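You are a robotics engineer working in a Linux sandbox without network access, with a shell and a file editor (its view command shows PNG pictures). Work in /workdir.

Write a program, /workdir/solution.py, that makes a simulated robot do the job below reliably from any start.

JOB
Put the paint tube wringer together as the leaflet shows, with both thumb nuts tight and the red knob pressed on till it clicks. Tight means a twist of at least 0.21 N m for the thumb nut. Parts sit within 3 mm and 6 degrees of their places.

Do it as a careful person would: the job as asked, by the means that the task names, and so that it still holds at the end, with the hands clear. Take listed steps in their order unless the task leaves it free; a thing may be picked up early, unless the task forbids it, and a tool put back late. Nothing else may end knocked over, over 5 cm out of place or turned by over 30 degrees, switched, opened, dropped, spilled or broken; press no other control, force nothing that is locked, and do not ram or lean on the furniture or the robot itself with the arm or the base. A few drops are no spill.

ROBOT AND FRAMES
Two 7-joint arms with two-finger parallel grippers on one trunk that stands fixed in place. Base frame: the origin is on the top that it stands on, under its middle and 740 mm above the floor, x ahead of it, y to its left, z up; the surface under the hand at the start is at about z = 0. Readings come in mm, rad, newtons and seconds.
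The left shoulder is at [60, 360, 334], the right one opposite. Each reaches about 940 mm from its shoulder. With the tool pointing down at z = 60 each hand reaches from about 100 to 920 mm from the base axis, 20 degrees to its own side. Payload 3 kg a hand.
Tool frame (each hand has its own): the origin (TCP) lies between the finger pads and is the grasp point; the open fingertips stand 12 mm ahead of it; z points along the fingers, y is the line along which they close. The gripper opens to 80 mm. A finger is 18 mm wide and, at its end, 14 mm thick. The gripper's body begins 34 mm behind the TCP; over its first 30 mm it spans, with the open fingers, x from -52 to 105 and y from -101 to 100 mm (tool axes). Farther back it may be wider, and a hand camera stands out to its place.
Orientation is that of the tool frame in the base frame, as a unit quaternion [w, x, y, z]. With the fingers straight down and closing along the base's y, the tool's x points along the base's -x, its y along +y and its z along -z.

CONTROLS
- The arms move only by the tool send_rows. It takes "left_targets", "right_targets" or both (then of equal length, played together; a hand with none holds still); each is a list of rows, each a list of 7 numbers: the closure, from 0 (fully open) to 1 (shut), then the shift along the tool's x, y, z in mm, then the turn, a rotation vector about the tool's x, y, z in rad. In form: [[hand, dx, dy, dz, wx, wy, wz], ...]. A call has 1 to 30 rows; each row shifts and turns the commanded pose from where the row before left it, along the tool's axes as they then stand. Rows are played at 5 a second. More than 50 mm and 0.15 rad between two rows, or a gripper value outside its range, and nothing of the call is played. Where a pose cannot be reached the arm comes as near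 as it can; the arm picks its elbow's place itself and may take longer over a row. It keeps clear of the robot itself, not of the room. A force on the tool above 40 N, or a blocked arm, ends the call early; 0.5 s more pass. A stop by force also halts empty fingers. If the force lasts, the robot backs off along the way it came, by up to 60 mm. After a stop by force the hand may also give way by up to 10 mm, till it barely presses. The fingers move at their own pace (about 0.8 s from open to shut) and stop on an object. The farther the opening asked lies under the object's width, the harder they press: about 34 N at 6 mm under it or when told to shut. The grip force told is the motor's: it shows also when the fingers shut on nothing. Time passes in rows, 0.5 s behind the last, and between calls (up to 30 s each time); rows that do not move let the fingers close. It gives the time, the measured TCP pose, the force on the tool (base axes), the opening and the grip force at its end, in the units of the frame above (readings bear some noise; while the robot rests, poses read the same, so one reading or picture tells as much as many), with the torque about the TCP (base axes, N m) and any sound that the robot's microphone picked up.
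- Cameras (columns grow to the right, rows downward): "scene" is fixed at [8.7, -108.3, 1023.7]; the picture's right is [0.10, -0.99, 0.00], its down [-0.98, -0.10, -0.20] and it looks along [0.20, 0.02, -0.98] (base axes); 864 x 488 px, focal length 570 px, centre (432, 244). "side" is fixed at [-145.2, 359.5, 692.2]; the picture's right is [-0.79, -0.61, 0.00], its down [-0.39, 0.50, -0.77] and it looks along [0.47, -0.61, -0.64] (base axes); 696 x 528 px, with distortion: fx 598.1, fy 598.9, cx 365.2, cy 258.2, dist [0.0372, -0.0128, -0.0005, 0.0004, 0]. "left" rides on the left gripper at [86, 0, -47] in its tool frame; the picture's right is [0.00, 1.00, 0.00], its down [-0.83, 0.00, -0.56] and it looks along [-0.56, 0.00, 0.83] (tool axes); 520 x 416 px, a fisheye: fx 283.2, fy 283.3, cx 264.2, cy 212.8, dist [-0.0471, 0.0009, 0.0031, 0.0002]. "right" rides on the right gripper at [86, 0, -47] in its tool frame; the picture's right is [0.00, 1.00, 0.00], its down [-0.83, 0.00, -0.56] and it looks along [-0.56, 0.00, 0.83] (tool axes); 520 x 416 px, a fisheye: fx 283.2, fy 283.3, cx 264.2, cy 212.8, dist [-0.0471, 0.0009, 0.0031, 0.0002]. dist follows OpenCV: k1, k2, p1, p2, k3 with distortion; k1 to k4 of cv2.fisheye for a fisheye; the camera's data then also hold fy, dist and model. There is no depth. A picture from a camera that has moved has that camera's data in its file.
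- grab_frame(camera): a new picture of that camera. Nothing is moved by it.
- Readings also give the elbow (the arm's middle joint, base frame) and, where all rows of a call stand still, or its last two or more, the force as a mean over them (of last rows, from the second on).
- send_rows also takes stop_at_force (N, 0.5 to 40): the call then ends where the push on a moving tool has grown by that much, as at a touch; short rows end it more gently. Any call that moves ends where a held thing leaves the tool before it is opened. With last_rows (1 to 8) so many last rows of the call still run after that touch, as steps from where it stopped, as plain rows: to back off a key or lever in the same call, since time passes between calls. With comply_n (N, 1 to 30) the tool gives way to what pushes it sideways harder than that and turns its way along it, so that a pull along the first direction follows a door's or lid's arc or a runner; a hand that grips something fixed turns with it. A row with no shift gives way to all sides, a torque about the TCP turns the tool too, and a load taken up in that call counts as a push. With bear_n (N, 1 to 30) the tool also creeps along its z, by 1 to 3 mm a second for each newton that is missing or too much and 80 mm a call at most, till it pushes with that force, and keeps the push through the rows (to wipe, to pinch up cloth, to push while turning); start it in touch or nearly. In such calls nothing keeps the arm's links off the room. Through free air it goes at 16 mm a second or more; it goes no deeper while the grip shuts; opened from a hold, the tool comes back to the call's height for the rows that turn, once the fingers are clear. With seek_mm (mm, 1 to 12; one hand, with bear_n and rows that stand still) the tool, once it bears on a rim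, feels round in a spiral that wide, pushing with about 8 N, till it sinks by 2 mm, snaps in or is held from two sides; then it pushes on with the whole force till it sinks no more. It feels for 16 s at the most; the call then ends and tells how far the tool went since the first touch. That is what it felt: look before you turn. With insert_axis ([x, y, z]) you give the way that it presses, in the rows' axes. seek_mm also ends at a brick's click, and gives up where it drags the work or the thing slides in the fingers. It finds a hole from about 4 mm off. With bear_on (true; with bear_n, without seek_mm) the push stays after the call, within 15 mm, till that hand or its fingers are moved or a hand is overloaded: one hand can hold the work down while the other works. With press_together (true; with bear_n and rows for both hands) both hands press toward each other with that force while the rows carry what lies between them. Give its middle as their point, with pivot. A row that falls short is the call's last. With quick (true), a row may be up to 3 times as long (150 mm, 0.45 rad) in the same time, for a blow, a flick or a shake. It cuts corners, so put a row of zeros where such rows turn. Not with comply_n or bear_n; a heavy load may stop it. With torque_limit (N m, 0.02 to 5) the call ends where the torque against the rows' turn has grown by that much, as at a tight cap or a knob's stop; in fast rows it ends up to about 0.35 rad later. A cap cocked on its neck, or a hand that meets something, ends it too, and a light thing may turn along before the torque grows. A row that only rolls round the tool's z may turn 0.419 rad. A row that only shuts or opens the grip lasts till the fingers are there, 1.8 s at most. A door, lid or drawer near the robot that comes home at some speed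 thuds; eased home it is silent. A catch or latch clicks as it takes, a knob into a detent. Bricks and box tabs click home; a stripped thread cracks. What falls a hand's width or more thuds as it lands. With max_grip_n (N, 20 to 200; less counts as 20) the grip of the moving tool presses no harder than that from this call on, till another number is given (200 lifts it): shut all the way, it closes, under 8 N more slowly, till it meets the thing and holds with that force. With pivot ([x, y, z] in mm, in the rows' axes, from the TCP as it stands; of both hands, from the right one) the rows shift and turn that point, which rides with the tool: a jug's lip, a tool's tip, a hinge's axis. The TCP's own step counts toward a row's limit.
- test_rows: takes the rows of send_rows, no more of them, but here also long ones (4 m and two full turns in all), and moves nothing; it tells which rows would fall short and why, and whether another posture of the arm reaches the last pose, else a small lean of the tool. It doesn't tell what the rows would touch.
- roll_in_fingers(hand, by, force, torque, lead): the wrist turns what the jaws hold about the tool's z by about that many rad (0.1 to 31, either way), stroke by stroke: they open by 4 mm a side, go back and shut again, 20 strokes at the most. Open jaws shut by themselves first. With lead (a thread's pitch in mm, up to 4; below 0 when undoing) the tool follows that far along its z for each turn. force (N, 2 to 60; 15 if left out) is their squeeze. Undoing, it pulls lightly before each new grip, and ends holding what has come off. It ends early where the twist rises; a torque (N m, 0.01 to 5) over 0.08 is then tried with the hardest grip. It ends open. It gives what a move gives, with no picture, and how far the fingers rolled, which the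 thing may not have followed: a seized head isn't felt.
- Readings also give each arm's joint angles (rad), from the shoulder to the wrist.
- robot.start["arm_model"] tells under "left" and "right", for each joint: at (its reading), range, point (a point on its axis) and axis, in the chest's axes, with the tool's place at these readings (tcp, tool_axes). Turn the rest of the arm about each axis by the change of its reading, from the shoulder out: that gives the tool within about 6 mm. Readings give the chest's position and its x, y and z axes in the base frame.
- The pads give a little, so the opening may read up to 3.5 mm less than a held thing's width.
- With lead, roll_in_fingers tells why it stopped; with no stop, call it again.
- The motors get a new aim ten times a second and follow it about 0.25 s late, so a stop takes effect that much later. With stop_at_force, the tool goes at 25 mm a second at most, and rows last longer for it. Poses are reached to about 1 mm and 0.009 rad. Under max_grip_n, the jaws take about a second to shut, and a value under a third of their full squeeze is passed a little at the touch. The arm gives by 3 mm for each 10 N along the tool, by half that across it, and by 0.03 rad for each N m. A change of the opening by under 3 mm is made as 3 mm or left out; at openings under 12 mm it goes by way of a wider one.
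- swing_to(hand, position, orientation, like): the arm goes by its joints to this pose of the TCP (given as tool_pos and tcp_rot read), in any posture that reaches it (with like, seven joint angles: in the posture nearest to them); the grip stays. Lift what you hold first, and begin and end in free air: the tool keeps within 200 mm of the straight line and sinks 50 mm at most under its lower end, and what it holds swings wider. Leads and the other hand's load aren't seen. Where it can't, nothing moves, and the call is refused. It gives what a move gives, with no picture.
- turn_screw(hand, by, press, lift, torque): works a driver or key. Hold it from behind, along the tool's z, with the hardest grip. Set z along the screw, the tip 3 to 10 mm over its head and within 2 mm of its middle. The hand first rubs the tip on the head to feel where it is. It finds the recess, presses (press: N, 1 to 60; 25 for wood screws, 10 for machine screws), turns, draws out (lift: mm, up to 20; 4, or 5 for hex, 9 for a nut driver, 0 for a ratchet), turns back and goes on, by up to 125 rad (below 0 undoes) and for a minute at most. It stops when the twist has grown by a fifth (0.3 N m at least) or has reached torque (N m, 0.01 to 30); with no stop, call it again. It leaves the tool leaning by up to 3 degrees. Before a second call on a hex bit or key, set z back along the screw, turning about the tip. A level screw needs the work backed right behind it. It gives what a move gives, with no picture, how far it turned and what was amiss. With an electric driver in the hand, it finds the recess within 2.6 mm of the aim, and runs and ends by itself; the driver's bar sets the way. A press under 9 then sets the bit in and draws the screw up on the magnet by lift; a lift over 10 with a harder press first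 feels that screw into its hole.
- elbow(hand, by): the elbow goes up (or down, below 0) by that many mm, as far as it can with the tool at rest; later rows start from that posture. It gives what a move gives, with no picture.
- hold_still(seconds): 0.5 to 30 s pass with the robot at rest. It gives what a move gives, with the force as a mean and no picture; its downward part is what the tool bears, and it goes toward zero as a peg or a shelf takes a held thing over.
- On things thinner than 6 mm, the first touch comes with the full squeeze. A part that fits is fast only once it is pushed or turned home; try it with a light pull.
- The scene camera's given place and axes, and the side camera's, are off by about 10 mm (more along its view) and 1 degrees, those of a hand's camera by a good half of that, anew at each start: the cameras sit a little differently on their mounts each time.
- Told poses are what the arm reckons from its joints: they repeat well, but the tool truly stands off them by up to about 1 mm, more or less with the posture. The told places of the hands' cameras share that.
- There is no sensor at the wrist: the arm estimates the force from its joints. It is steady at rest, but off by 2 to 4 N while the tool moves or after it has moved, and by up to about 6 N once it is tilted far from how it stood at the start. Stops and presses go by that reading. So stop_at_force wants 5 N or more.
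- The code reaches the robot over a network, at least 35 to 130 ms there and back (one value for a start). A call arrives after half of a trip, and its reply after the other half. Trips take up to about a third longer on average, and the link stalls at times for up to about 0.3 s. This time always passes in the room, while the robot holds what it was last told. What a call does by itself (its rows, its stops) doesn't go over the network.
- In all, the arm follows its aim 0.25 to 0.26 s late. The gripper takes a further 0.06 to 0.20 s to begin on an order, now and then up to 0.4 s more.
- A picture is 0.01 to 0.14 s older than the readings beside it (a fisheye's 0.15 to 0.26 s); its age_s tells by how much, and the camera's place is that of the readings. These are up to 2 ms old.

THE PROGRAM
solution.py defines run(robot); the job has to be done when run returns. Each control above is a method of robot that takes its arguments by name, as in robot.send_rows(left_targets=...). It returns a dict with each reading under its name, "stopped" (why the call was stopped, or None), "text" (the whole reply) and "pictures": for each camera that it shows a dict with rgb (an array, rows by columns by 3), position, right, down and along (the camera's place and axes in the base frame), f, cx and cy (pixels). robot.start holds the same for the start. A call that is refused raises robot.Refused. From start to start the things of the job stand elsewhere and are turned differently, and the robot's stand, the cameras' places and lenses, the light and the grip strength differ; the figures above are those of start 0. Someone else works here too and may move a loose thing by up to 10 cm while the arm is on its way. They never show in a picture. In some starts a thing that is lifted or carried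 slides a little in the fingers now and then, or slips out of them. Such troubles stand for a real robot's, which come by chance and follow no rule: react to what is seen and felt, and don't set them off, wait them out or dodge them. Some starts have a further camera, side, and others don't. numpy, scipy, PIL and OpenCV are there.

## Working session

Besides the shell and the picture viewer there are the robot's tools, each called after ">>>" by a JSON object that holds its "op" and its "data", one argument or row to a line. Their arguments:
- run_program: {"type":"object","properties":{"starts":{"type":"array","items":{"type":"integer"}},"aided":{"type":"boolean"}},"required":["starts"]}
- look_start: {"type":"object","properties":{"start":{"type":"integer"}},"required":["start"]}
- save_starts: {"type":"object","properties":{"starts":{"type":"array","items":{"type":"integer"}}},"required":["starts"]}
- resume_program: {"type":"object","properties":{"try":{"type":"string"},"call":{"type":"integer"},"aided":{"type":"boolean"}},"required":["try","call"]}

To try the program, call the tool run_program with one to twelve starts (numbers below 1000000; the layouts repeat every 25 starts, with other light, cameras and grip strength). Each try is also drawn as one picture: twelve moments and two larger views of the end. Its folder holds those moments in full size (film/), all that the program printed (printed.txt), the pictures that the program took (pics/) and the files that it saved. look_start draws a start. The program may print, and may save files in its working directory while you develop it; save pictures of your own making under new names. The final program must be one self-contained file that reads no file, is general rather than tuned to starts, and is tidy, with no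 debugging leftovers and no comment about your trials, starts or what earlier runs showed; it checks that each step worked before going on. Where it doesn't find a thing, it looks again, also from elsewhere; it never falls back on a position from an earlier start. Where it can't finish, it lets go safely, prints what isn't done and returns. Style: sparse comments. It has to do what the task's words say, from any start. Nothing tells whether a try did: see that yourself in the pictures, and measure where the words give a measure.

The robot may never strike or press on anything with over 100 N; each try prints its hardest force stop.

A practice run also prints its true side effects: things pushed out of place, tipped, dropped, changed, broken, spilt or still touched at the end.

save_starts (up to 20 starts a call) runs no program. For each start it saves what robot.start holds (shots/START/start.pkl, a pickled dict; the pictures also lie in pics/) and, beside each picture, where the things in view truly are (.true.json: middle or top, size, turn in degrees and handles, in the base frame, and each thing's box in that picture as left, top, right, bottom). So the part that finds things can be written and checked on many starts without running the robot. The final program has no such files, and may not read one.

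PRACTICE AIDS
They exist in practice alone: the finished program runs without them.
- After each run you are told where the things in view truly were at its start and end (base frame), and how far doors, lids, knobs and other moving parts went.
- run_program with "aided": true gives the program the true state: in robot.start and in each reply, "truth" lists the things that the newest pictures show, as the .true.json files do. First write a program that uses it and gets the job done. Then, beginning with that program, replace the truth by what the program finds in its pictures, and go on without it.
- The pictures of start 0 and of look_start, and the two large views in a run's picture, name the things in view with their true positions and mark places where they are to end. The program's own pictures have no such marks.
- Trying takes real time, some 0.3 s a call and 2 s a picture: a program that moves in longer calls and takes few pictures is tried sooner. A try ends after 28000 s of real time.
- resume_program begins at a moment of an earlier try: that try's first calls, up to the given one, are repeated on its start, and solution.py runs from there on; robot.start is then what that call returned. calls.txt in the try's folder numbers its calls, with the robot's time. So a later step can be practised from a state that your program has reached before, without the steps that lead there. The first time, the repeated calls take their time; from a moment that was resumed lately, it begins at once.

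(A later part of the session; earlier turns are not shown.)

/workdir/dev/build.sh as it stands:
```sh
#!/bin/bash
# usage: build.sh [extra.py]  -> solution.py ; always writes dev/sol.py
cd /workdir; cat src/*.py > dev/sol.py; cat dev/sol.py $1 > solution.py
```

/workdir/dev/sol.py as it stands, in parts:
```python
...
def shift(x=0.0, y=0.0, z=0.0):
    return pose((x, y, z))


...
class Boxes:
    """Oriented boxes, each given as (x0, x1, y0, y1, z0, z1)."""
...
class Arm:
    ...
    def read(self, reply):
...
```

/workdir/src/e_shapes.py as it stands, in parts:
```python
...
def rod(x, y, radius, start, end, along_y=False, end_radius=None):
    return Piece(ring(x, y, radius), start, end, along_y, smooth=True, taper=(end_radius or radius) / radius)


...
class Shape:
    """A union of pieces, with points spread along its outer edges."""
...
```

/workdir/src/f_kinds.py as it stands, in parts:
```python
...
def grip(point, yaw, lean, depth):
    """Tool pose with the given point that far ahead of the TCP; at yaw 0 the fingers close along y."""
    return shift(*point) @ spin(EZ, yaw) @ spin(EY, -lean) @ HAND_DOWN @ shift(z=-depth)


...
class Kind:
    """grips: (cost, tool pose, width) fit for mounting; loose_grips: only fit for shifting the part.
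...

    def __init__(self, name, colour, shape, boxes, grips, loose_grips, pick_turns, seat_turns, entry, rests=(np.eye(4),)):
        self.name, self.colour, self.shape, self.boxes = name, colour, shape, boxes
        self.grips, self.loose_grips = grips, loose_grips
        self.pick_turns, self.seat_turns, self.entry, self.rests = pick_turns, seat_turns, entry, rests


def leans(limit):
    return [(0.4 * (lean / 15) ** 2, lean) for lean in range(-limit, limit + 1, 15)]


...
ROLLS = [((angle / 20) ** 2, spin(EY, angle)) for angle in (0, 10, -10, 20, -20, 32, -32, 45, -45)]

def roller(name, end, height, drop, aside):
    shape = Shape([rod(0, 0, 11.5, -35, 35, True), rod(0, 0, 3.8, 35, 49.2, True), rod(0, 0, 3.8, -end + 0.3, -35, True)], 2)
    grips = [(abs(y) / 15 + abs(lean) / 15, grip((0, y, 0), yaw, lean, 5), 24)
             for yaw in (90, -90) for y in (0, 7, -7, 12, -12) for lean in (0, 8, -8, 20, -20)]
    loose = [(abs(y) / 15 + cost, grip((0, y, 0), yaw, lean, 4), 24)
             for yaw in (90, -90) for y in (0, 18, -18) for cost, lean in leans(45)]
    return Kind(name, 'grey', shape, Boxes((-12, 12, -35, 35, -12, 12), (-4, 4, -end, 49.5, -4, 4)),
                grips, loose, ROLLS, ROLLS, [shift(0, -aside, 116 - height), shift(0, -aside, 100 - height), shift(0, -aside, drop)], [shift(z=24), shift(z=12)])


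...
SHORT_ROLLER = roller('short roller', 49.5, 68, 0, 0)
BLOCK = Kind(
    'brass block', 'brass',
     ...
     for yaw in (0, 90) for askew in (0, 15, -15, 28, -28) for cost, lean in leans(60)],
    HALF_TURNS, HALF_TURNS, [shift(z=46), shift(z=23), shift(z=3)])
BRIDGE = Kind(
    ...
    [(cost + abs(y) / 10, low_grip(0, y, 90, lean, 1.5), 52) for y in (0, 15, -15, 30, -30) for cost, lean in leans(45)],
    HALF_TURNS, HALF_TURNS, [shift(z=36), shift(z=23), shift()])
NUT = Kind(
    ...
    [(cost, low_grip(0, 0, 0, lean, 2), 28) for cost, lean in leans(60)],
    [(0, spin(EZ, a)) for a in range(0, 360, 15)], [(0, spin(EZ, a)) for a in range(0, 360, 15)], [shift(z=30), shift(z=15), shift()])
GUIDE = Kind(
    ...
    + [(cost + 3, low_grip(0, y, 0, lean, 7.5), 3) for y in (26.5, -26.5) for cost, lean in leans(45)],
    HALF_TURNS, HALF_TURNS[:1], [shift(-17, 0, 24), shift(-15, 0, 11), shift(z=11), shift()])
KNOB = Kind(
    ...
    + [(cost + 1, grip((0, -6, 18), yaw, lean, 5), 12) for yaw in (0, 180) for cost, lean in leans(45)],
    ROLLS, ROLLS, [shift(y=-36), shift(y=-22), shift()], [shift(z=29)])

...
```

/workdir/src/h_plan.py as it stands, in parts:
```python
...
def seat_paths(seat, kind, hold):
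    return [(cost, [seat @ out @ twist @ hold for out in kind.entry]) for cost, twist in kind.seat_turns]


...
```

```bash
cd /workdir; cat src/i_survey.py src/j_job.py
```

```text
# ---------------------------------------------------------------- getting about and looking round

LENS_SPREAD = [4, 4, 6, 0.6, 0.6, 0.6]
SURE = 0.6


class Scout:
    def __init__(self, robot):
        self.robot = robot
        self.right, self.left = Arm(robot, 'right'), Arm(robot, 'left')
        self.room = Room([self.right, self.left])
        self.random = np.random.default_rng(0)

    def look(self, arm):
        reply = self.robot.hold_still(seconds=0.5)
        for each in self.room.arms:
            each.read(reply)
        return View(self.robot.grab_frame(camera=arm.side)['pictures'][arm.side], arm, self.room.other(arm))

    def travel(self, arm, moves):
        """Takes the arm to the start of one of the moves, in a posture from which it can go through with it."""
        space = self.room.space(arm)
        for move in moves[:4]:
            tried = []
            for q in move.postures:
                if len(tried) == 3 or any(np.abs(q - other).max() < 0.5 for other in tried):
                    continue
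                tried.append(q)
                route = space.route(arm.q, q, self.random)
                if route is None:
                    continue
                try:
                    for waypoint in route[:-1]:
                        arm.swing(waypoint)
                    arm.swing(q, move.path[0])
                except self.robot.Refused:
                    continue
                if len(move.path) == 1 or arm.can_follow(move.path[1:]):
                    return move
        raise Failed(f'the {arm.side} arm found no way')

    def go_to_any(self, arm, choices):
        space = self.room.space(arm)
        return self.travel(arm, best_moves(space, ranked_paths(space, [(cost, [tool]) for cost, tool in choices]), arm.q))

    def view_of(self, arm, point, yaw=None, distance=130):
        """Goes to see a point from above, with the hand turned by about this yaw if one is given."""
        blockers = self.room.things(frame=False).without_near(point, 25) + arm.links().without_near(arm.tool[:3, 3], 250)
        choices = []
        for turned, lean, further in product(range(-180, 180, 30), (0, 20, -20, 40), (0, 50)):
            tool = grip(point, (yaw or 0) + turned, lean, distance + further)
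            if not blockers.hide(point[None], carry(tool, (86, 0, -47)))[0]:
                choices.append((abs(lean) / 15 + further / 25 + (0 if yaw is None else abs(turned) / 15), tool))
        self.go_to_any(arm, choices)
        return self.look(arm)

    def park(self, arm):
        side = 1 if arm is self.left else -1
        if apart(arm.tool, arm.parked)[0] > 5:
            self.go_to_any(arm, [(abs(bearing - 40) / 20 + abs(yaw) / 90, pose(arm.chain.foot) @ spin(EZ, side * bearing)
                                  @ grip((330, 0, 420), yaw, 0, 0)) for bearing in (40, 20, 0) for yaw in (0, 45, -45)])
            arm.parked = arm.tool

    def sweep(self, stations):
        views = []
        for bearing, radius, yaw in stations:
            try:
                self.go_to_any(self.right, [
                    (cost, pose(self.right.chain.foot) @ spin(EZ, bearing + offset) @ grip((radius, 0, height), yaw, -12, 0))
                    for cost, offset, height in ((0, 0, 305), (2, 0, 340), (4, -0.2 * bearing, 340))])
                views.append(self.look(self.right))
            except Failed as trouble:
                print('no view from there:', trouble)
        return views

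    def survey(self):
        room = self.room
        self.left.move(shift(z=max(0, 390 - self.left.tool[2, 3])) @ self.left.tool)
        self.park(self.left)
        views = self.sweep([(-50, 300, -90), (0, 300, -90), (50, 300, -90), (50, 300, 90), (0, 300, 90), (-50, 300, 90)])
        self.find_table(views)
        self.find_leaflet(views)
        views += self.find_frame(views)
        self.find_table(views)
        self.find_leaflet(views)
        for kind in (LONG_ROLLER, SHORT_ROLLER, KNOB, BRIDGE, GUIDE, BLOCK, BLOCK, NUT, NUT):
            self.find_part(kind, views)

    def find_table(self, views):
        chart = Chart(views, Boxes(), (-200, 900, -1200, self.room.span[3]), 0)
        bare = cv2.morphologyEx((chart.blend('table') > 0.7).astype(np.uint8), cv2.MORPH_OPEN, np.ones((15, 15)))
        xs, ys = (chart.corner[axis] + CELL * np.flatnonzero(bare.sum(axis) * CELL > 100) for axis in (0, 1))
        if not len(xs) or not len(ys):
            raise Failed('the table was not found')
        self.room.span = (xs[0], xs[-1] - 10, ys[0] + 10, self.room.span[3])

    def find_leaflet(self, views):
        """The leaflet stands on the table like a tent; its foot shows as a long straight end of the bare top."""
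        room = self.room
        chart = Chart(views, Boxes(), (200, room.span[1] - 90, room.span[2], room.span[3] + 200), 0)
        covered = chart.blend('grey') * ~chart.bare()
        strip = np.array([(0, -210), (40, -210), (40, 210), (0, 210)])
        found = [guess for guess in chart.search(covered, [strip], range(-30, 31, 2), 0.15, 3) if guess[1, 3] < room.span[3] - 100]
        if found:
            place, score = judge(LEAFLET_SHAPE, 'grey', found[0], views, Boxes(), (15, 30, 1, 0.3, 2, 5), 20)
            print('leaflet', score, place[:2, 3].round())
            room.leaflet = place if score > 0.25 else None

    def find_frame(self, views):
        room = self.room
        chart = Chart(views, room.things(), room.field(), 8)
        plate = FRAME_SHAPE.solids[0].corners[:, :2] - FRAME_SHAPE.middle[:2]
        for guess in chart.search(chart.blend('blue'), [plate], range(-90, 90, 5), 0.3, 2):
            room.frame = guess @ shift(*-FRAME_SHAPE.middle[:2])
            try:
                return self.calibrate(self.right)
            except Failed as trouble:
                print(trouble)
        raise Failed('the frame was not found')

    def calibrate(self, arm):
        """Fits the way the arm's camera sits on its mount, and with the first camera the frame's place."""
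        room, middle = self.room, shift(*FRAME_SHAPE.middle[:2])
        views = [self.view_of(arm, carry(room.frame, FRAME_SHAPE.middle), yaw) for yaw in (90, 0, -90, 180)]
        blockers, results = room.things(frame=False), []
        for attempt in range(24):
            scatter = self.random.normal(size=8) * [3, 3, 5, 0, 0, 0, 4, 4] * (attempt > 0)
            turned = (0, 0, 180, 0, 90, -90)[attempt % 6] * (arm is self.right)
            arm.lens, place = nudge(scatter[:6]), room.frame @ middle @ shift(*scatter[6:]) @ spin(EZ, turned) @ inverse(middle)
            for reach in (20, 10, 6):
                place, share = fit(FRAME_SHAPE, place, views, RESTING, blockers, reach, lens_spread=LENS_SPREAD)
            results.append((share, place, arm.lens))
            if share > 0.62:
                break
        share, place, arm.lens = max(results, key=lambda result: result[0])
        print(f'{arm.side} camera fitted, share {share:.2f}', attempt, twist(arm.lens).round(3), place[:3, 3].round(1), round(heading(place), 2))
        if share < 0.45:
            raise Failed(f'the {arm.side} camera does not make out the frame')
        arm.calibrated = True
        if arm is self.right:
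            room.frame = place
        return views

    def find_part(self, kind, views):
        room = self.room
        found = [result for rest in kind.rests[:1]
                 for result in detect(kind.shape, kind.colour, rest, views, room.things(), room.field(), 4)]
        print(kind.name, [(round(float(score), 2), place[:2, 3].round().tolist()) for score, place in found])
        if found and found[0][0] > 0.4:
            room.parts.append(Part(kind, found[0][1]))
            self.note(room.parts[-1], found[0][1])

    def note(self, part, place):
        part.place = place
        if part.kind is LONG_ROLLER and place[2, 3] > 18:
            self.room.cradle = place @ shift(-28)
        if part.kind is KNOB and place[2, 3] > 26:
            self.room.chock = place


# ---------------------------------------------------------------- the job

TOUCH = 8.0
TORQUE = 0.35


class Changed(Exception):
    """Things are not as planned for; the step has to be planned anew."""


def slack(a, b, shape):
    """How far the shape's corners lie apart between two places."""
    return np.linalg.norm(carry(a, shape.corners) - carry(b, shape.corners), axis=1).max()


class Job(Scout):
    def check(self, part, views, spread=(6, 6, 0.7, 0.3, 0.3, 8), reach=14):
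        place, score = judge(part.kind.shape, part.kind.colour, part.place, views, self.room.things(part), spread, reach)
        print(f'  {part.kind.name}: score {score:.2f}', twist(inverse(part.place) @ place).round(2))
        return place, score

    def take(self, arm, part, width, move):
        planned = part.place
        arm.open_to(width + 2 * PLAY)
        move = self.travel(arm, [move])
        hold = inverse(planned) @ move.path[-1]
        views = [self.look(arm)]
        place, score = self.check(part, views)
        if score < SURE:
            raise Failed('not there')
        self.note(part, place)
        above = move.path[0] @ inverse(planned @ hold) @ place @ hold
        arm.settle_at(above)
        for _ in range(2):
            target = part.place @ hold
            if arm.move(target, speed=50, stop_at_force=TOUCH):
                raise Failed('stopped on the way down')
            views.append(self.look(arm))
            part.place, score = self.check(part, views, (2, 2, 1.5, 0.3, 0.3, 3), 6)
            if apart(arm.tool, part.place @ hold)[0] < 0.8:
                break
        arm.open_to(0)
        arm.play(arm.still(2))
        print('  width', arm.width, arm.reply[arm.side + '_finger_force'], arm.force)
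        if abs(arm.width - width) > 5:
            raise Failed('missed')
        arm.held, arm.in_hand = part, inverse(arm.tool) @ part.place
        if arm.move(shift(z=8) @ arm.tool, speed=30) or arm.move(above, speed=80):
            raise Failed('lift stopped')
        self.inspect_load(arm, self.look(arm))
        return hold

    def inspect_load(self, arm, view):
        kind = arm.held.kind
        axes = arm.in_hand[:3, :3]
        spread = np.r_[np.abs(axes.T) @ (0.8, 1.5, 0.4), 2, 2, 2]
        place, share = fit(kind.shape, arm.in_hand, [view], spread, reach=8, held=True)
        print(f'  in hand: share {share:.2f}', (place[:3, 3] - arm.in_hand[:3, 3]).round(2),
              np.degrees(rotvec(place[:3, :3] @ axes.T)).round(1), 'width', arm.width)
        arm.in_hand = place

    def align(self, arm, frame):
        view = self.look(arm)
        self.inspect_load(arm, view)
        place, share = fit(FRAME_SHAPE, frame, [view], (1.5, 1.5, 0.7, 0.2, 0.2, 0.4), self.room.things(frame=False), 4)
        print(f'  frame: share {share:.2f}', twist(inverse(self.room.frame) @ place).round(2))
        return place

    def mount(self, arm, part, seat, width):
        room, kind = self.room, part.kind
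        hold = inverse(arm.in_hand)
        space = room.space(arm, width + PLAY, part)
        move = self.travel(arm, best_moves(space, ranked_paths(space, seat_paths(room.frame @ seat, kind, hold)), arm.q))
        steps = [inverse(room.frame) @ tool @ arm.in_hand for tool in move.path]
        frame = room.frame
        for step in steps[:-1]:
            if arm.move(frame @ step @ inverse(arm.in_hand), speed=40, stop_at_force=TOUCH):
                raise Failed('stopped on the way in')
            if step is steps[0] or step is steps[-2]:
                frame = self.align(arm, frame)
        arm.settle_at(frame @ steps[-2] @ inverse(arm.in_hand), 20)
        target = frame @ steps[-1] @ inverse(arm.in_hand)
        way = (target[:3, 3] - arm.tool[:3, 3]) / apart(target, arm.tool)[0]
        beyond = 0 if kind in (LONG_ROLLER, BLOCK) else 3
        stopped = arm.move(shift(*(beyond * way)) @ target, speed=15, stop_at_force=TOUCH)
        print('  in:', stopped, (arm.tool[:3, 3] - target[:3, 3]).round(1), arm.force)
        if kind is KNOB:
            arm.play(arm.still(10), bear_n=28, insert_axis=(arm.tool[:3, :3].T @ way).tolist())
            print('  press:', (arm.tool[:3, 3] - target[:3, 3]).round(1), arm.reply['text'])
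        if kind is NUT:
            for _ in range(5):
                arm.read(self.robot.roll_in_fingers(hand=arm.side, by=31, lead=1, torque=TORQUE))
                print('  roll:', (arm.tool[:3, 3] - target[:3, 3]).round(1), arm.reply['stopped'], arm.reply['text'][:400])
                if arm.reply['stopped']:
                    break
        arm.open_to(width + PLAY)
        arm.held, part.mounted, part.place = None, True, room.frame @ seat
        arm.move(*[frame @ step @ inverse(arm.in_hand) for step in steps[-2::-1]], speed=40, stop_at_force=TOUCH)
        part.place = frame @ inverse(room.frame) @ part.place
        self.check(part, [self.look(arm)], (2, 2, 2, 3, 3, 3), 8)
        part.place = room.frame @ seat

    def step(self, kind, seat):
        room = self.room
        for arm in room.arms:
            plans = [(plan, part) for part in room.parts if part.kind is kind and not part.mounted
                     for plan in plan_direct(room, arm, part, room.frame @ seat)[:1]]
            if plans:
                break
        else:
            raise Failed('no plan')
        (cost, hold, width, pick, _), part = min(plans, key=lambda plan: plan[0][0])
        print(kind.name, arm.side, round(cost, 1), 'at', arm.reply['clock'])
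        self.park(room.other(arm))
        if not arm.calibrated:
            self.calibrate(arm)
        self.take(arm, part, width, pick)
        self.mount(arm, part, seat, width)


def run(robot):
    np.set_printoptions(suppress=True)
    job = Job(robot)
    job.survey()
    for kind, seat in STEPS:
        job.step(kind, seat)
    job.park(job.right)
```

```bash
cd /workdir; for f in r_log.py vv.py cal.py c1.py lay.py p1.py cam.py; do echo "### $f"; cat dev/$f; done; ls runs/009_start2; cat runs/009_start2/printed.txt | tail -40; tail -30 runs/009_start2/calls.txt | cut -c1-200
```

```text
### r_log.py


import pickle as _pickle
_look = Scout.look
_views = []
def _logged(self, arm):
    reply = self.robot.hold_still(seconds=0.5)
    for each in self.room.arms: each.read(reply)
    o = self.robot.grab_frame(camera=arm.side); pic = o['pictures'][arm.side]
    r = self.room
    state = dict(lens=arm.lens, frame=r.frame, leaflet=r.leaflet, cradle=r.cradle, chock=r.chock, span=r.span, parts=[(p.kind.name, p.place, p.mounted) for p in r.parts],
                 held=arm.held and r.parts.index(arm.held), in_hand=getattr(arm, 'in_hand', None))
    with open('views.pkl', 'ab') as f:
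        _pickle.dump((pic, {k: v for k, v in reply.items() if k != 'pictures'}, o.get('truth'), arm.side, state), f)
    _views.append(0); print(f'#{len(_views) - 1}', end=' ')
    return View(pic, arm, self.room.other(arm))
Scout.look = _logged
### vv.py
from lay import *
import cam
def items(d):
    out=[]
    with open(f'/workdir/runs/{d}/views.pkl','rb') as f:
        while True:
            try: x=pickle.load(f)
            except EOFError: return out
            out+=x if isinstance(x,list) else [x]
def load(d,s=None):
    s=int(d.split('start')[1])%25; room=layout(s); out=[]
    for item in items(d):
        pic,r=item[:2]; A,B=room.arms[::1 if len(item)<4 or item[3]=='right' else -1]; A.read(r); B.read(r); out.append(View(pic,A,B))
    return room,out
KINDS={k.name:k for k in KN.values()}
def scene(d,i,its=None):
    """room, arm and view as logged at look i"""
    pic,r,truth,side,st=(its or items(d))[i]; room=layout(int(d.split('start')[1])%25)
    A,B=room.arms[::1 if side=='right' else -1]; A.read(r); B.read(r); A.lens=st['lens']
    for k in ('frame','leaflet','cradle','chock','span'): setattr(room,k,st[k])
    room.parts=[]
    for n,p,m in st['parts']: room.parts.append(Part(KINDS[n],p)); room.parts[-1].mounted=m
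    A.held=None if st['held'] is None else room.parts[st['held']]; A.in_hand=st['in_hand']
    room.truth=[from_truth(t) for t in (truth or []) if t['name'] in KN]
    return room,A,View(pic,A,B)
def overlay(v,things,size=600,box=None,gam=.6,blockers=Boxes()):
    pts=[]
    for shape,place in things:
        idx=shape.facing(carry(inverse(place),v.camera[:3,3])); P=carry(place,shape.points[idx]); pts.append(v.project(P[v.sees(P,blockers)]))
    uv=np.concatenate(pts) if pts else np.zeros((0,2))
    if box is None: lo=np.maximum(pts[0].min(0)-20,0).astype(int); hi=np.minimum(pts[0].max(0)+20,[520,416]).astype(int)
    else: lo,hi=np.array(box[:2]),np.array(box[2:])
    k=size/(hi-lo).max(); im=cv2.resize((255*(v.rgb/255.)**gam).astype(np.uint8)[lo[1]:hi[1],lo[0]:hi[0]],None,fx=k,fy=k,interpolation=cv2.INTER_CUBIC)
    for a in uv: cv2.circle(im,tuple(np.round(((a-lo+.5)*k-.5)*16).astype(int)),14,(255,0,255),-1,cv2.LINE_AA,4)
    return im
### cal.py
from vv import *
def tune(build,par,cases,steps=(0.4,0.2,0.1),keys=None,verbose=True):
    """cases: [views, place, spread, held, blockers]"""
    def score(par,update=False):
        sh=build(**par); tot=[]
        for c in cases:
            views,place,spread,held,bl=c
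            p,_=fit(sh,place,views,spread,bl,reach=3 if not update else 6,held=held)
            if update: c[1]=p
            m=[v.match(sh,v.tool@p if held else p,bl,1.5) for v in views]
            tot.append(np.mean(np.concatenate([w*np.exp(-o**2/.5) for _,o,w in m])))
        return np.mean(tot)
    for st in steps:
        score(par,True); best=score(par)
        for k in keys or par:
            for sg in (1,-1):
                moved=False
                while True:
                    t=dict(par,**{k:par[k]+sg*st}); s=score(t)
                    if s<=best+1e-4: break
                    par,best,moved=t,s,True
                if moved: break
        if verbose: print(round(best,3),{k:round(v,2) for k,v in par.items()},flush=True)
    return par
### c1.py
from cal import *
d='009_start2'; its=items(d)
def build(r=12.1,h=35,c=7.8,ce=39,a=4,e=49.5,ch=1.2,L=68.5,**k):
    return Shape([rod(0,0,r,-h,h,True)]+[p for s,end in ((1,e),(-1,L)) for p in (rod(0,0,c,s*h,s*ce,True,a),rod(0,0,a,s*ce,s*(end-ch),True),rod(0,0,a,s*(end-ch),s*end,True,a-ch))],1.5)
cases=[]
room,A,v=scene(d,13,its); cases.append([[v],A.in_hand@spin(EZ,-2),(1.5,1,.4,3,3,3),True,Boxes()])
vs=[scene(d,i,its)[2] for i in (10,11,12)]; room,A,v=scene(d,12,its); cases.append([vs,room.parts[0].place,(1,1,1,.3,.3,2),False,Boxes()])
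r5=layout(5); R,L=r5.arms; R.lens=nudge(np.array([-0.04,2.75,4.28,-.0033,-.0007,.0009])); vs=[]
CAM=pose([86,0,-47],np.array([[0,1,0],[-0.8266,0,-0.5628],[-0.5628,0,0.8266]]).T)
for i in range(7):
    c=pickle.load(open(f'/workdir/runs/004_start5/roll{i}.pkl','rb'))[0]
    R.tool=pose(c['position'],np.array([c['right'],c['down'],c['along']]).T)@inverse(CAM); vs.append(View(c,R,L)); vs[-1].robot=finger_boxes(80).at(R.tool)
p=[p for p in r5.parts if p.kind is LONG_ROLLER][0].place
for v in vs: cases.append([[v],p,(2,2,.7,.3,.3,2),False,Boxes()])
par=tune(build,dict(r=12.1,h=35,c=7.8,ce=39,a=4,e=49.5,ch=1.2,L=68.5),cases)
sh=build(**par); print(cases[0][1])
cam.save('a',cam.grid([overlay(c[0][-1],[(sh,c[0][-1].tool@c[1] if c[3] else c[1])],500) for c in cases[:8]],4))
### lay.py
import json,glob,pickle,types
from sol import *
np.set_printoptions(precision=2,suppress=True,linewidth=200)
FR={0:(300,-150),1:(305,-355),2:(294,-246),3:(274,-264),4:(295,-343),5:(296.4,-249.5),6:(302,-372),7:(300,-176),8:(293,-245),9:(296,-360),10:(304,-240),11:(282,-406),12:(293,-351),13:(286,-266),14:(296,-246),15:(300,-359),16:(300,-349),17:(305,-360),18:(300,-230),19:(286,-330),20:(273,-247),21:(247,-405),22:(269,-145),23:(308,-354),24:(290,-384)}
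KN={'long axle roller':LONG_ROLLER,'short axle roller':SHORT_ROLLER,'brass pressure block':BLOCK,'bridge plate':BRIDGE,'thumb nut':NUT,'tube guide':GUIDE,'red hand knob':KNOB}
def from_truth(t):
    k=KN[t['name']]; x,y,z=t['centre']
    if 'roller' in k.name: return k,shift(x,y,z)@spin(EZ,t['yaw'])@shift(y=9.5 if k is LONG_ROLLER else 0)
    if k is KNOB: return k,shift(x,y,z)@spin(EZ,t['yaw']-90)@shift(y=-1)
    return k,shift(x,y,z-t['size'][2]/2)@spin(EZ,t['yaw']-90)
def things(s):
    th={}
    for f in glob.glob(f'/workdir/shots/{s%25}/pics/*.true.json'):
        for t in json.load(open(f))['things']: th[(t['name'],tuple(t['centre']))]=t
    return list(th.values())
def layout(s):
    d=pickle.load(open(f'/workdir/shots/{s}/start.pkl','rb')); rb=types.SimpleNamespace(start=d)
    arms=[Arm(rb,'right'),Arm(rb,'left')]; room=Room(arms)
    room.frame=shift(FR[s][0]+13.5,FR[s][1]); room.span=(-80,740,-780 if s in(0,7,22) else -880 if FR[s][1]>-300 else -980,200)
    room.leaflet=shift(480,-330)
    for t in things(s):
        if t['name'] in KN:
            k,p=from_truth(t); room.parts.append(Part(k,p))
            if k is KNOB: room.chock=p
            if k is SHORT_ROLLER: room.cradle=p@shift(28)
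        elif t['name']=='wringer leaflet': room.leaflet=shift(*t['centre'][:2])@spin(EZ,t['yaw']+90)@shift(-96)
    return room
def park(arm):
    T=shift(400,250,400)@HAND_DOWN if arm.side=='left' else shift(330,-600,330)@spin(EZ,-40)@HAND_DOWN
    q=arm.chain.postures(T); arm.q=q[np.argmin(np.abs(q[:,2])+np.abs(q[:,4]))]; arm.tool=T
### p1.py
from lay import *
import sys,time
for s in map(int,sys.argv[1:]):
    room=layout(s); R,L=room.arms; park(L); park(R); out=[]; t0=time.time()
    for kind,seat in STEPS:
        part=next(p for p in room.parts if p.kind is kind and not p.mounted); seat=room.frame@seat
        pl=plan_direct(room,R,part,seat)
        if pl: txt='%.0f%s'%(pl[0][0],('f' if pl[0][3].postures[0][5]<0 else '')+('F' if pl[0][4].postures[0][5]<0 else ''))
        else: txt='-'
        if not pl or pl[0][0]>9:
            l=plan_direct(room,L,part,seat); txt+=' L%.0f'%l[0][0] if l else ''
            for a in (R,L):
                f=plan_fetch(room,a,part); txt+=' %s~%.0f'%(a.side[0],f[0][0]) if f else ''
            keep=part.place; part.place=shift(300,-640,0)@kind.rests[0]; pl=plan_direct(room,R,part,seat); txt+=' S%.0f'%pl[0][0] if pl else ' S-'
        out.append(kind.name.split()[-1][:3]+':'+txt)
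        part.place=seat; part.mounted=True
    print(s,' | '.join(out),'%.0fs'%(time.time()-t0),flush=True)
### cam.py
import numpy as np, cv2, pickle
def project(c,P):
    P=np.asarray(P,float)-c['position']
    x=P@c['right'];y=P@c['down'];z=P@c['along']
    if c.get('model')=='fisheye':
        r=np.hypot(x,y); t=np.arctan2(r,z); k=c['dist']; t2=t*t
        d=t*(1+t2*(k[0]+t2*(k[1]+t2*(k[2]+t2*k[3]))))/np.maximum(r,1e-9)
        return np.stack([c['f']*x*d+c['cx'],c['fy']*y*d+c['cy']],-1)
    return np.stack([c['f']*x/z+c['cx'],c['f']*y/z+c['cy']],-1)
def plane(c,o,ex,ey,w,h,s):
    X,Y=np.meshgrid((np.arange(int(w*s))+.5)/s-w/2,(np.arange(int(h*s))+.5)/s-h/2)
    uv=project(c,np.asarray(o,float)+X[...,None]*np.asarray(ex)+Y[...,None]*np.asarray(ey)).astype(np.float32)
    return cv2.remap(c['rgb'],uv[...,0],uv[...,1],cv2.INTER_CUBIC)
def save(n,im): cv2.imwrite('/workdir/out/'+n+'.png',im[...,::-1] if im.ndim==3 else im)
def grid(ims,nc):
    h=max(i.shape[0] for i in ims); w=max(i.shape[1] for i in ims)
    W=np.zeros((h*((len(ims)+nc-1)//nc),w*nc,3),np.uint8)
    for k,i in enumerate(ims):
        if i.ndim==2: i=np.dstack([i]*3)
        W[k//nc*h:k//nc*h+i.shape[0],k%nc*w:k%nc*w+i.shape[1]]=i
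    return W
def virt(c,w,h,f,up=True,t=None):
    a=np.array(c['along']); r=np.array(c['right']); d=np.array(c['down'])
    if t is not None:
        a=np.asarray(t,float)-c['position']; a/=np.linalg.norm(a); r=r-a*(r@a); r/=np.linalg.norm(r); d=np.cross(a,r)
    sg=-1 if up else 1
    return plane(c,c['position']+a*100,sg*r,sg*d,w*100/f,h*100/f,f/100)
calls.txt
film
film.png
pics
printed.txt
solution.py
views.pkl
#0 #1 #2 #3 #4 #5 leaflet 0.5412404839085398 [ 447. -296.]
#6 #7 #8 #9 right camera fitted, share 0.65 0 [-3.952 -2.787  1.914  0.008  0.015  0.005] [ 310.  -248.6   -0.2] 0.14
leaflet 0.7089686004519516 [ 450. -298.]
long roller [(0.76, [146.0, -130.0]), (0.69, [88.0, -125.0]), (0.48, [436.0, -131.0]), (0.46, [443.0, -253.0])]
short roller [(0.84, [88.0, -125.0]), (0.57, [438.0, -150.0]), (0.47, [451.0, -321.0]), (0.37, [67.0, -440.0])]
red knob [(0.75, [342.0, -41.0]), (0.66, [342.0, -53.0]), (0.46, [353.0, -44.0]), (0.45, [329.0, -47.0])]
bridge plate [(0.97, [375.0, -446.0]), (0.65, [371.0, -465.0]), (0.52, [381.0, -421.0])]
tube guide [(0.7, [377.0, -604.0]), (0.35, [372.0, -579.0]), (0.29, [359.0, -607.0]), (0.28, [409.0, -599.0])]
brass block [(0.79, [300.0, -118.0]), (0.76, [301.0, -489.0]), (0.42, [299.0, -109.0]), (0.42, [300.0, -501.0])]
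brass block [(0.76, [301.0, -489.0]), (0.42, [300.0, -501.0]), (0.37, [166.0, -149.0])]
thumb nut [(0.8, [370.0, -283.0]), (0.79, [257.0, -340.0]), (0.46, [73.0, -430.0]), (0.25, [89.0, -434.0])]
thumb nut [(0.79, [257.0, -340.0]), (0.58, [83.0, -426.0]), (0.46, [73.0, -430.0]), (0.25, [89.0, -434.0])]
long roller right 4.1 at 47.9
#10   long roller: score 0.73 [ 1.42  0.11  0.51  0.    0.   -0.03]
#11   long roller: score 0.71 [ 0.93  0.3   0.48 -0.    0.    0.  ]
#12   long roller: score 0.71 [ 0.08 -0.38 -0.4  -0.    0.    0.  ]
  width 23.1 32.2 [-0.5 -1.5 -1.3]
#13   in hand: share 0.63 [-0.82  0.   -0.26] [-1.8  1.  -0.7] width 23.1
Traceback (most recent call last):
  File "solution.py", line 1262, in run
    job.step(kind, seat)
    ~~~~~~~~^^^^^^^^^^^^
  File "solution.py", line 1254, in step
    self.mount(arm, part, seat, width)
    ~~~~~~~~~~^^^^^^^^^^^^^^^^^^^^^^^^
  File "solution.py", line 1209, in mount
    move = self.travel(arm, best_moves(space, ranked_paths(space, seat_paths(room.frame @ seat, kind, hold)), arm.q))
  File "solution.py", line 1016, in travel
    raise Failed(f'the {arm.side} arm found no way')
<run_path>.Failed: the right arm found no way
25 36.6 s swing_to
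26 37.7 s hold_still
27 37.7 s grab_frame
28 43.8 s swing_to
29 44.8 s hold_still
30 44.9 s grab_frame
31 46.8 s swing_to
32 47.9 s hold_still
33 47.9 s grab_frame
34 76.4 s send_rows
35 78.8 s swing_to
36 81.1 s swing_to
37 81.1 s test_rows
38 82.2 s hold_still
39 82.3 s grab_frame
40 83.3 s send_rows
41 84.2 s send_rows
42 85.2 s send_rows
43 88.8 s send_rows
44 89.8 s hold_still
45 89.9 s grab_frame
46 90.9 s send_rows
47 92.0 s hold_still
48 92.0 s grab_frame
49 93.3 s send_rows
50 94.2 s send_rows
51 95.4 s send_rows
52 96.9 s send_rows
53 98.0 s hold_still
54 98.0 s grab_frame
```

View /workdir/start0/pics/000_scene.png

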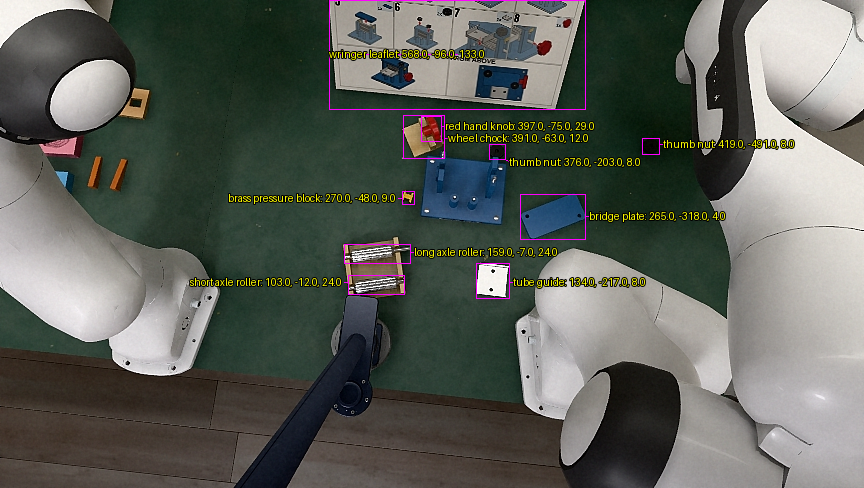

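View /workdir/out/a.png

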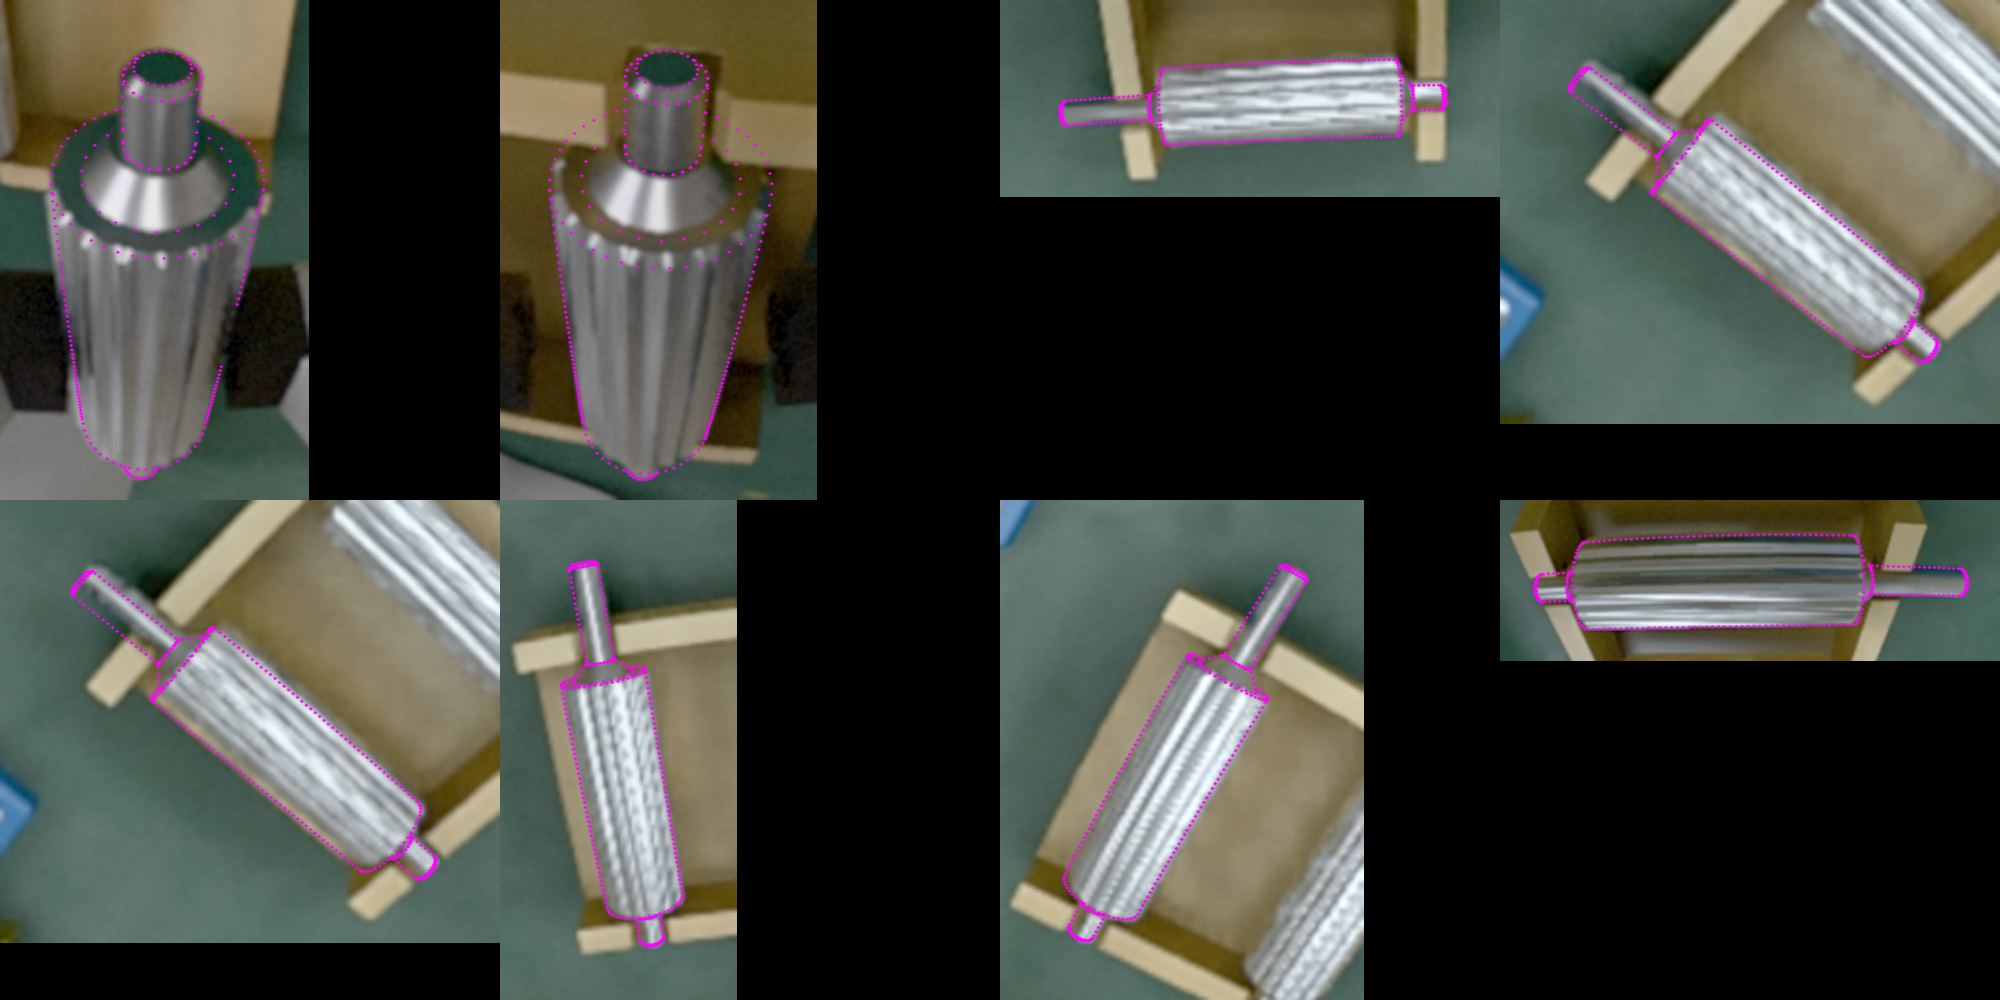

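```bash
cd /workdir; python - <<'E'
import re
p='src/f_kinds.py'; s=open(p).read()
old=s[s.index("def roller("):s.index("BLOCK = Kind(")]
new='''def roller(name, end, height, drops):
    shape = Shape([rod(0, 0, 11.9, -35, 35, True)] + [piece for s, tip in ((1, 49.5), (-1, end)) for piece in (
        rod(0, 0, 7.5, s * 35, s * 39.2, True, 3.9), rod(0, 0, 3.9, s * 39.2, s * (tip - 1), True),
        rod(0, 0, 3.9, s * (tip - 1), s * tip, True, 2.9))], 2)
    grips = [(abs(y) / 15 + abs(lean) / 15, grip((0, y, 0), yaw, lean, 5), 24)
             for yaw in (90, -90) for y in (0, 7, -7, 12, -12) for lean in (0, 8, -8, 20, -20)]
    loose = [(abs(y) / 15 + cost, grip((0, y, 0), yaw, lean, 4), 24)
             for yaw in (90, -90) for y in (0, 18, -18) for cost, lean in leans(45)]
    entries = [(drop / 4, [shift(0, -0.4, z) for z in (116 - height, 100 - height, drop)]) for drop in drops]
    return Kind(name, 'grey', shape, Boxes((-12, 12, -35, 35, -12, 12), (-4, 4, -end, 49.5, -4, 4)),
                grips, loose, ROLLS, ROLLS, entries, [shift(z=24), shift(z=12)])


LONG_ROLLER = roller('long roller', 68.2, 44, (0, 5, 9, 14))
SHORT_ROLLER = roller('short roller', 49.5, 68, (0,))
'''
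s=s.replace(old,new)
s=s.replace("[shift(z=46), shift(z=23), shift(z=3)])","[(0, [shift(z=46), shift(z=23), shift(z=3)])])")
s=s.replace("[shift(z=36), shift(z=23), shift()])","[(0, [shift(z=36), shift(z=23), shift()])])")
s=s.replace("[shift(z=30), shift(z=15), shift()])","[(0, [shift(z=30), shift(z=15), shift()])])")
s=s.replace("[shift(-17, 0, 24), shift(-15, 0, 11), shift(z=11), shift()])","[(0, [shift(-17, 0, 24), shift(-15, 0, 11), shift(z=11), shift()])])")
s=s.replace("[shift(y=-36), shift(y=-22), shift()], [shift(z=29)])","[(0, [shift(y=-36), shift(y=-22), shift()])], [shift(z=29)])")
s=s.replace("seat_turns, entry, rests","seat_turns, entries, rests").replace("self.entry, self.rests = pick_turns, seat_turns, entries","self.entries, self.rests = pick_turns, seat_turns, entries")
open(p,'w').write(s)
p='src/h_plan.py'; s=open(p).read()
s=s.replace("    return [(cost, [seat @ out @ twist @ hold for out in kind.entry]) for cost, twist in kind.seat_turns]",
"    return [(cost + extra, [seat @ out @ twist @ hold for out in entry])\n            for cost, twist in kind.seat_turns for extra, entry in kind.entries]")
open(p,'w').write(s)
E
grep -n "entr" src/f_kinds.py; dev/build.sh dev/r_log.py; cd dev; time python p1.py 2
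```

```text
17:    entry: the way in, as shifts off the seat, from free air to where the part is let go."""
19:    def __init__(self, name, colour, shape, boxes, grips, loose_grips, pick_turns, seat_turns, entries, rests=(np.eye(4),)):
22:        self.pick_turns, self.seat_turns, self.entries, self.rests = pick_turns, seat_turns, entries, rests
41:    entries = [(drop / 4, [shift(0, -0.4, z) for z in (116 - height, 100 - height, drop)]) for drop in drops]
43:                grips, loose, ROLLS, ROLLS, entries, [shift(z=24), shift(z=12)])
2 rol:6f | rol:3fF | blo:3 | blo:3fF | pla:3F | nut:- S4 | nut:- r~7 S6 | gui:4F | kno:3fF 7s
real	0m7.283s
user	0m7.024s
sys	0m0.394s
```

>>> {"op": "run_program", "data": {
  "starts": [2],
  "aided": true
}}

```text
start 2: the program crashed; ended at 106 s after 67 calls; force stops 0; side effects: tw drive is still touched; picture: runs/010_start2/film.png
truly, at the start (base frame, mm): long axle roller middle [147.0, -140.0, 24.0], turned -4.0 degrees; short axle roller middle [92.0, -127.0, 24.0], turned -4.0 degrees; brass pressure block middle [300.0, -120.0, 9.0], turned -53.0 degrees; brass pressure block middle [300.0, -489.0, 9.0], turned -82.0 degrees; bridge plate middle [375.0, -446.0, 4.0], turned -103.0 degrees; tube guide middle [377.0, -605.0, 8.0], turned -170.0 degrees; thumb nut middle [370.0, -285.0, 8.0], turned -160.0 degrees; thumb nut middle [257.0, -341.0, 8.0], turned -86.0 degrees; red hand knob middle [342.0, -42.0, 29.0], turned 91.0 degrees; wringer leaflet middle [546.0, -292.0, 133.0], turned -85.0 degrees; wheel chock middle [342.0, -29.0, 12.0], turned -89.0 degrees
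truly, at the end (base frame, mm): long axle roller middle [233.0, -69.0, 149.0], turned 14.0 degrees; short axle roller middle [92.0, -127.0, 24.0], turned -4.0 degrees; brass pressure block middle [300.0, -120.0, 9.0], turned -53.0 degrees; brass pressure block middle [300.0, -489.0, 9.0], turned -82.0 degrees; bridge plate middle [375.0, -446.0, 4.0], turned -103.0 degrees; tube guide middle [377.0, -605.0, 8.0], turned -170.0 degrees; thumb nut middle [370.0, -285.0, 8.0], turned -160.0 degrees; thumb nut middle [257.0, -341.0, 8.0], turned -86.0 degrees; red hand knob middle [342.0, -42.0, 29.0], turned 91.0 degrees; wheel chock middle [342.0, -29.0, 12.0], turned -89.0 degrees; roller cradle middle [120.0, -129.0, 14.0], turned -94.0 degrees; wringer leaflet middle [546.0, -292.0, 133.0], turned -85.0 degrees; pink mold half middle [306.0, 508.0, 13.0], turned -87.0 degrees; mold board middle [310.0, 680.0, 45.0], turned -90.0 degrees; blue mold half middle [216.0, 508.0, 10.0], turned -87.0 degrees; pressure plate middle [399.0, 455.0, 5.0], turned -92.0 degrees
#0 #1 #2 #3 #4 #5 leaflet 0.5177604942892552 [ 447. -296.]
#6 #7 #8 #9 right camera fitted, share 0.67 0 [-3.66  -3.164  2.05   0.007  0.013  0.006] [ 309.9 -248.7   -0.3] 0.07
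leaflet 0.7335795646252578 [ 450. -299.]
long roller [(0.74, [147.0, -130.0]), (0.63, [88.0, -124.0]), (0.47, [435.0, -134.0]), (0.45, [451.0, -317.0])]
short roller [(0.56, [88.0, -120.0]), (0.43, [451.0, -317.0]), (0.38, [66.0, -440.0]), (0.36, [437.0, -125.0])]
red knob [(0.77, [342.0, -41.0]), (0.64, [342.0, -53.0]), (0.46, [333.0, -49.0]), (0.45, [354.0, -44.0])]
bridge plate [(0.95, [375.0, -446.0]), (0.64, [371.0, -466.0]), (0.53, [381.0, -422.0])]
tube guide [(0.71, [377.0, -604.0]), (0.32, [373.0, -580.0]), (0.31, [361.0, -606.0]), (0.28, [408.0, -599.0])]
brass block [(0.79, [300.0, -118.0]), (0.69, [300.0, -487.0]), (0.49, [360.0, -56.0]), (0.36, [114.0, -176.0])]
brass block [(0.69, [300.0, -487.0]), (0.49, [360.0, -56.0]), (0.36, [114.0, -176.0]), (0.27, [91.0, -175.0])]
thumb nut [(0.8, [257.0, -340.0]), (0.78, [370.0, -283.0]), (0.5, [72.0, -433.0]), (0.22, [88.0, -435.0])]
thumb nut [(0.78, [370.0, -283.0]), (0.5, [72.0, -433.0]), (0.22, [88.0, -435.0])]
long roller right 5.8 at 47.8
#10   long roller: score 0.73 [ 0.79  0.41  0.39 -0.   -0.   -0.01]
#11   long roller: score 0.72 [ 0.17  0.55  1.03  0.01  0.   -0.  ]
#12   long roller: score 0.73 [ 0.01 -0.03  0.06  0.    0.   -0.  ]
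  width 23.1 32.2 [ 0.2 -1.7 -4.2]
#13   in hand: share 0.53 [-0.89  0.03  0.3 ] [-0.2 -0.1 -0.2] width 23.1
Traceback (most recent call last):
  File "solution.py", line 1265, in run
    job.step(kind, seat)
    ~~~~~~~~^^^^^^^^^^^^
  File "solution.py", line 1257, in step
    self.mount(arm, part, seat, width)
    ~~~~~~~~~~^^^^^^^^^^^^^^^^^^^^^^^^
  File "solution.py", line 1212, in mount
    move = self.travel(arm, best_moves(space, ranked_paths(space, seat_paths(room.frame @ seat, kind, hold)), arm.q))
  File "solution.py", line 1019, in travel
    raise Failed(f'the {arm.side} arm found no way')
<run_path>.Failed: the right arm found no way
```

```bash
cd /workdir; tail -16 runs/010_start2/calls.txt | cut -c1-300
```

```text
40 86.0 s send_rows
41 86.9 s send_rows
42 87.9 s send_rows
43 91.6 s send_rows
44 92.6 s hold_still
45 92.7 s grab_frame
46 93.8 s send_rows
47 94.8 s hold_still
48 94.9 s grab_frame
49 96.2 s send_rows
50 97.2 s send_rows
51 98.4 s send_rows
52 99.9 s send_rows
53 101.0 s hold_still
54 101.0 s grab_frame
55 105.5 s swing_to
```

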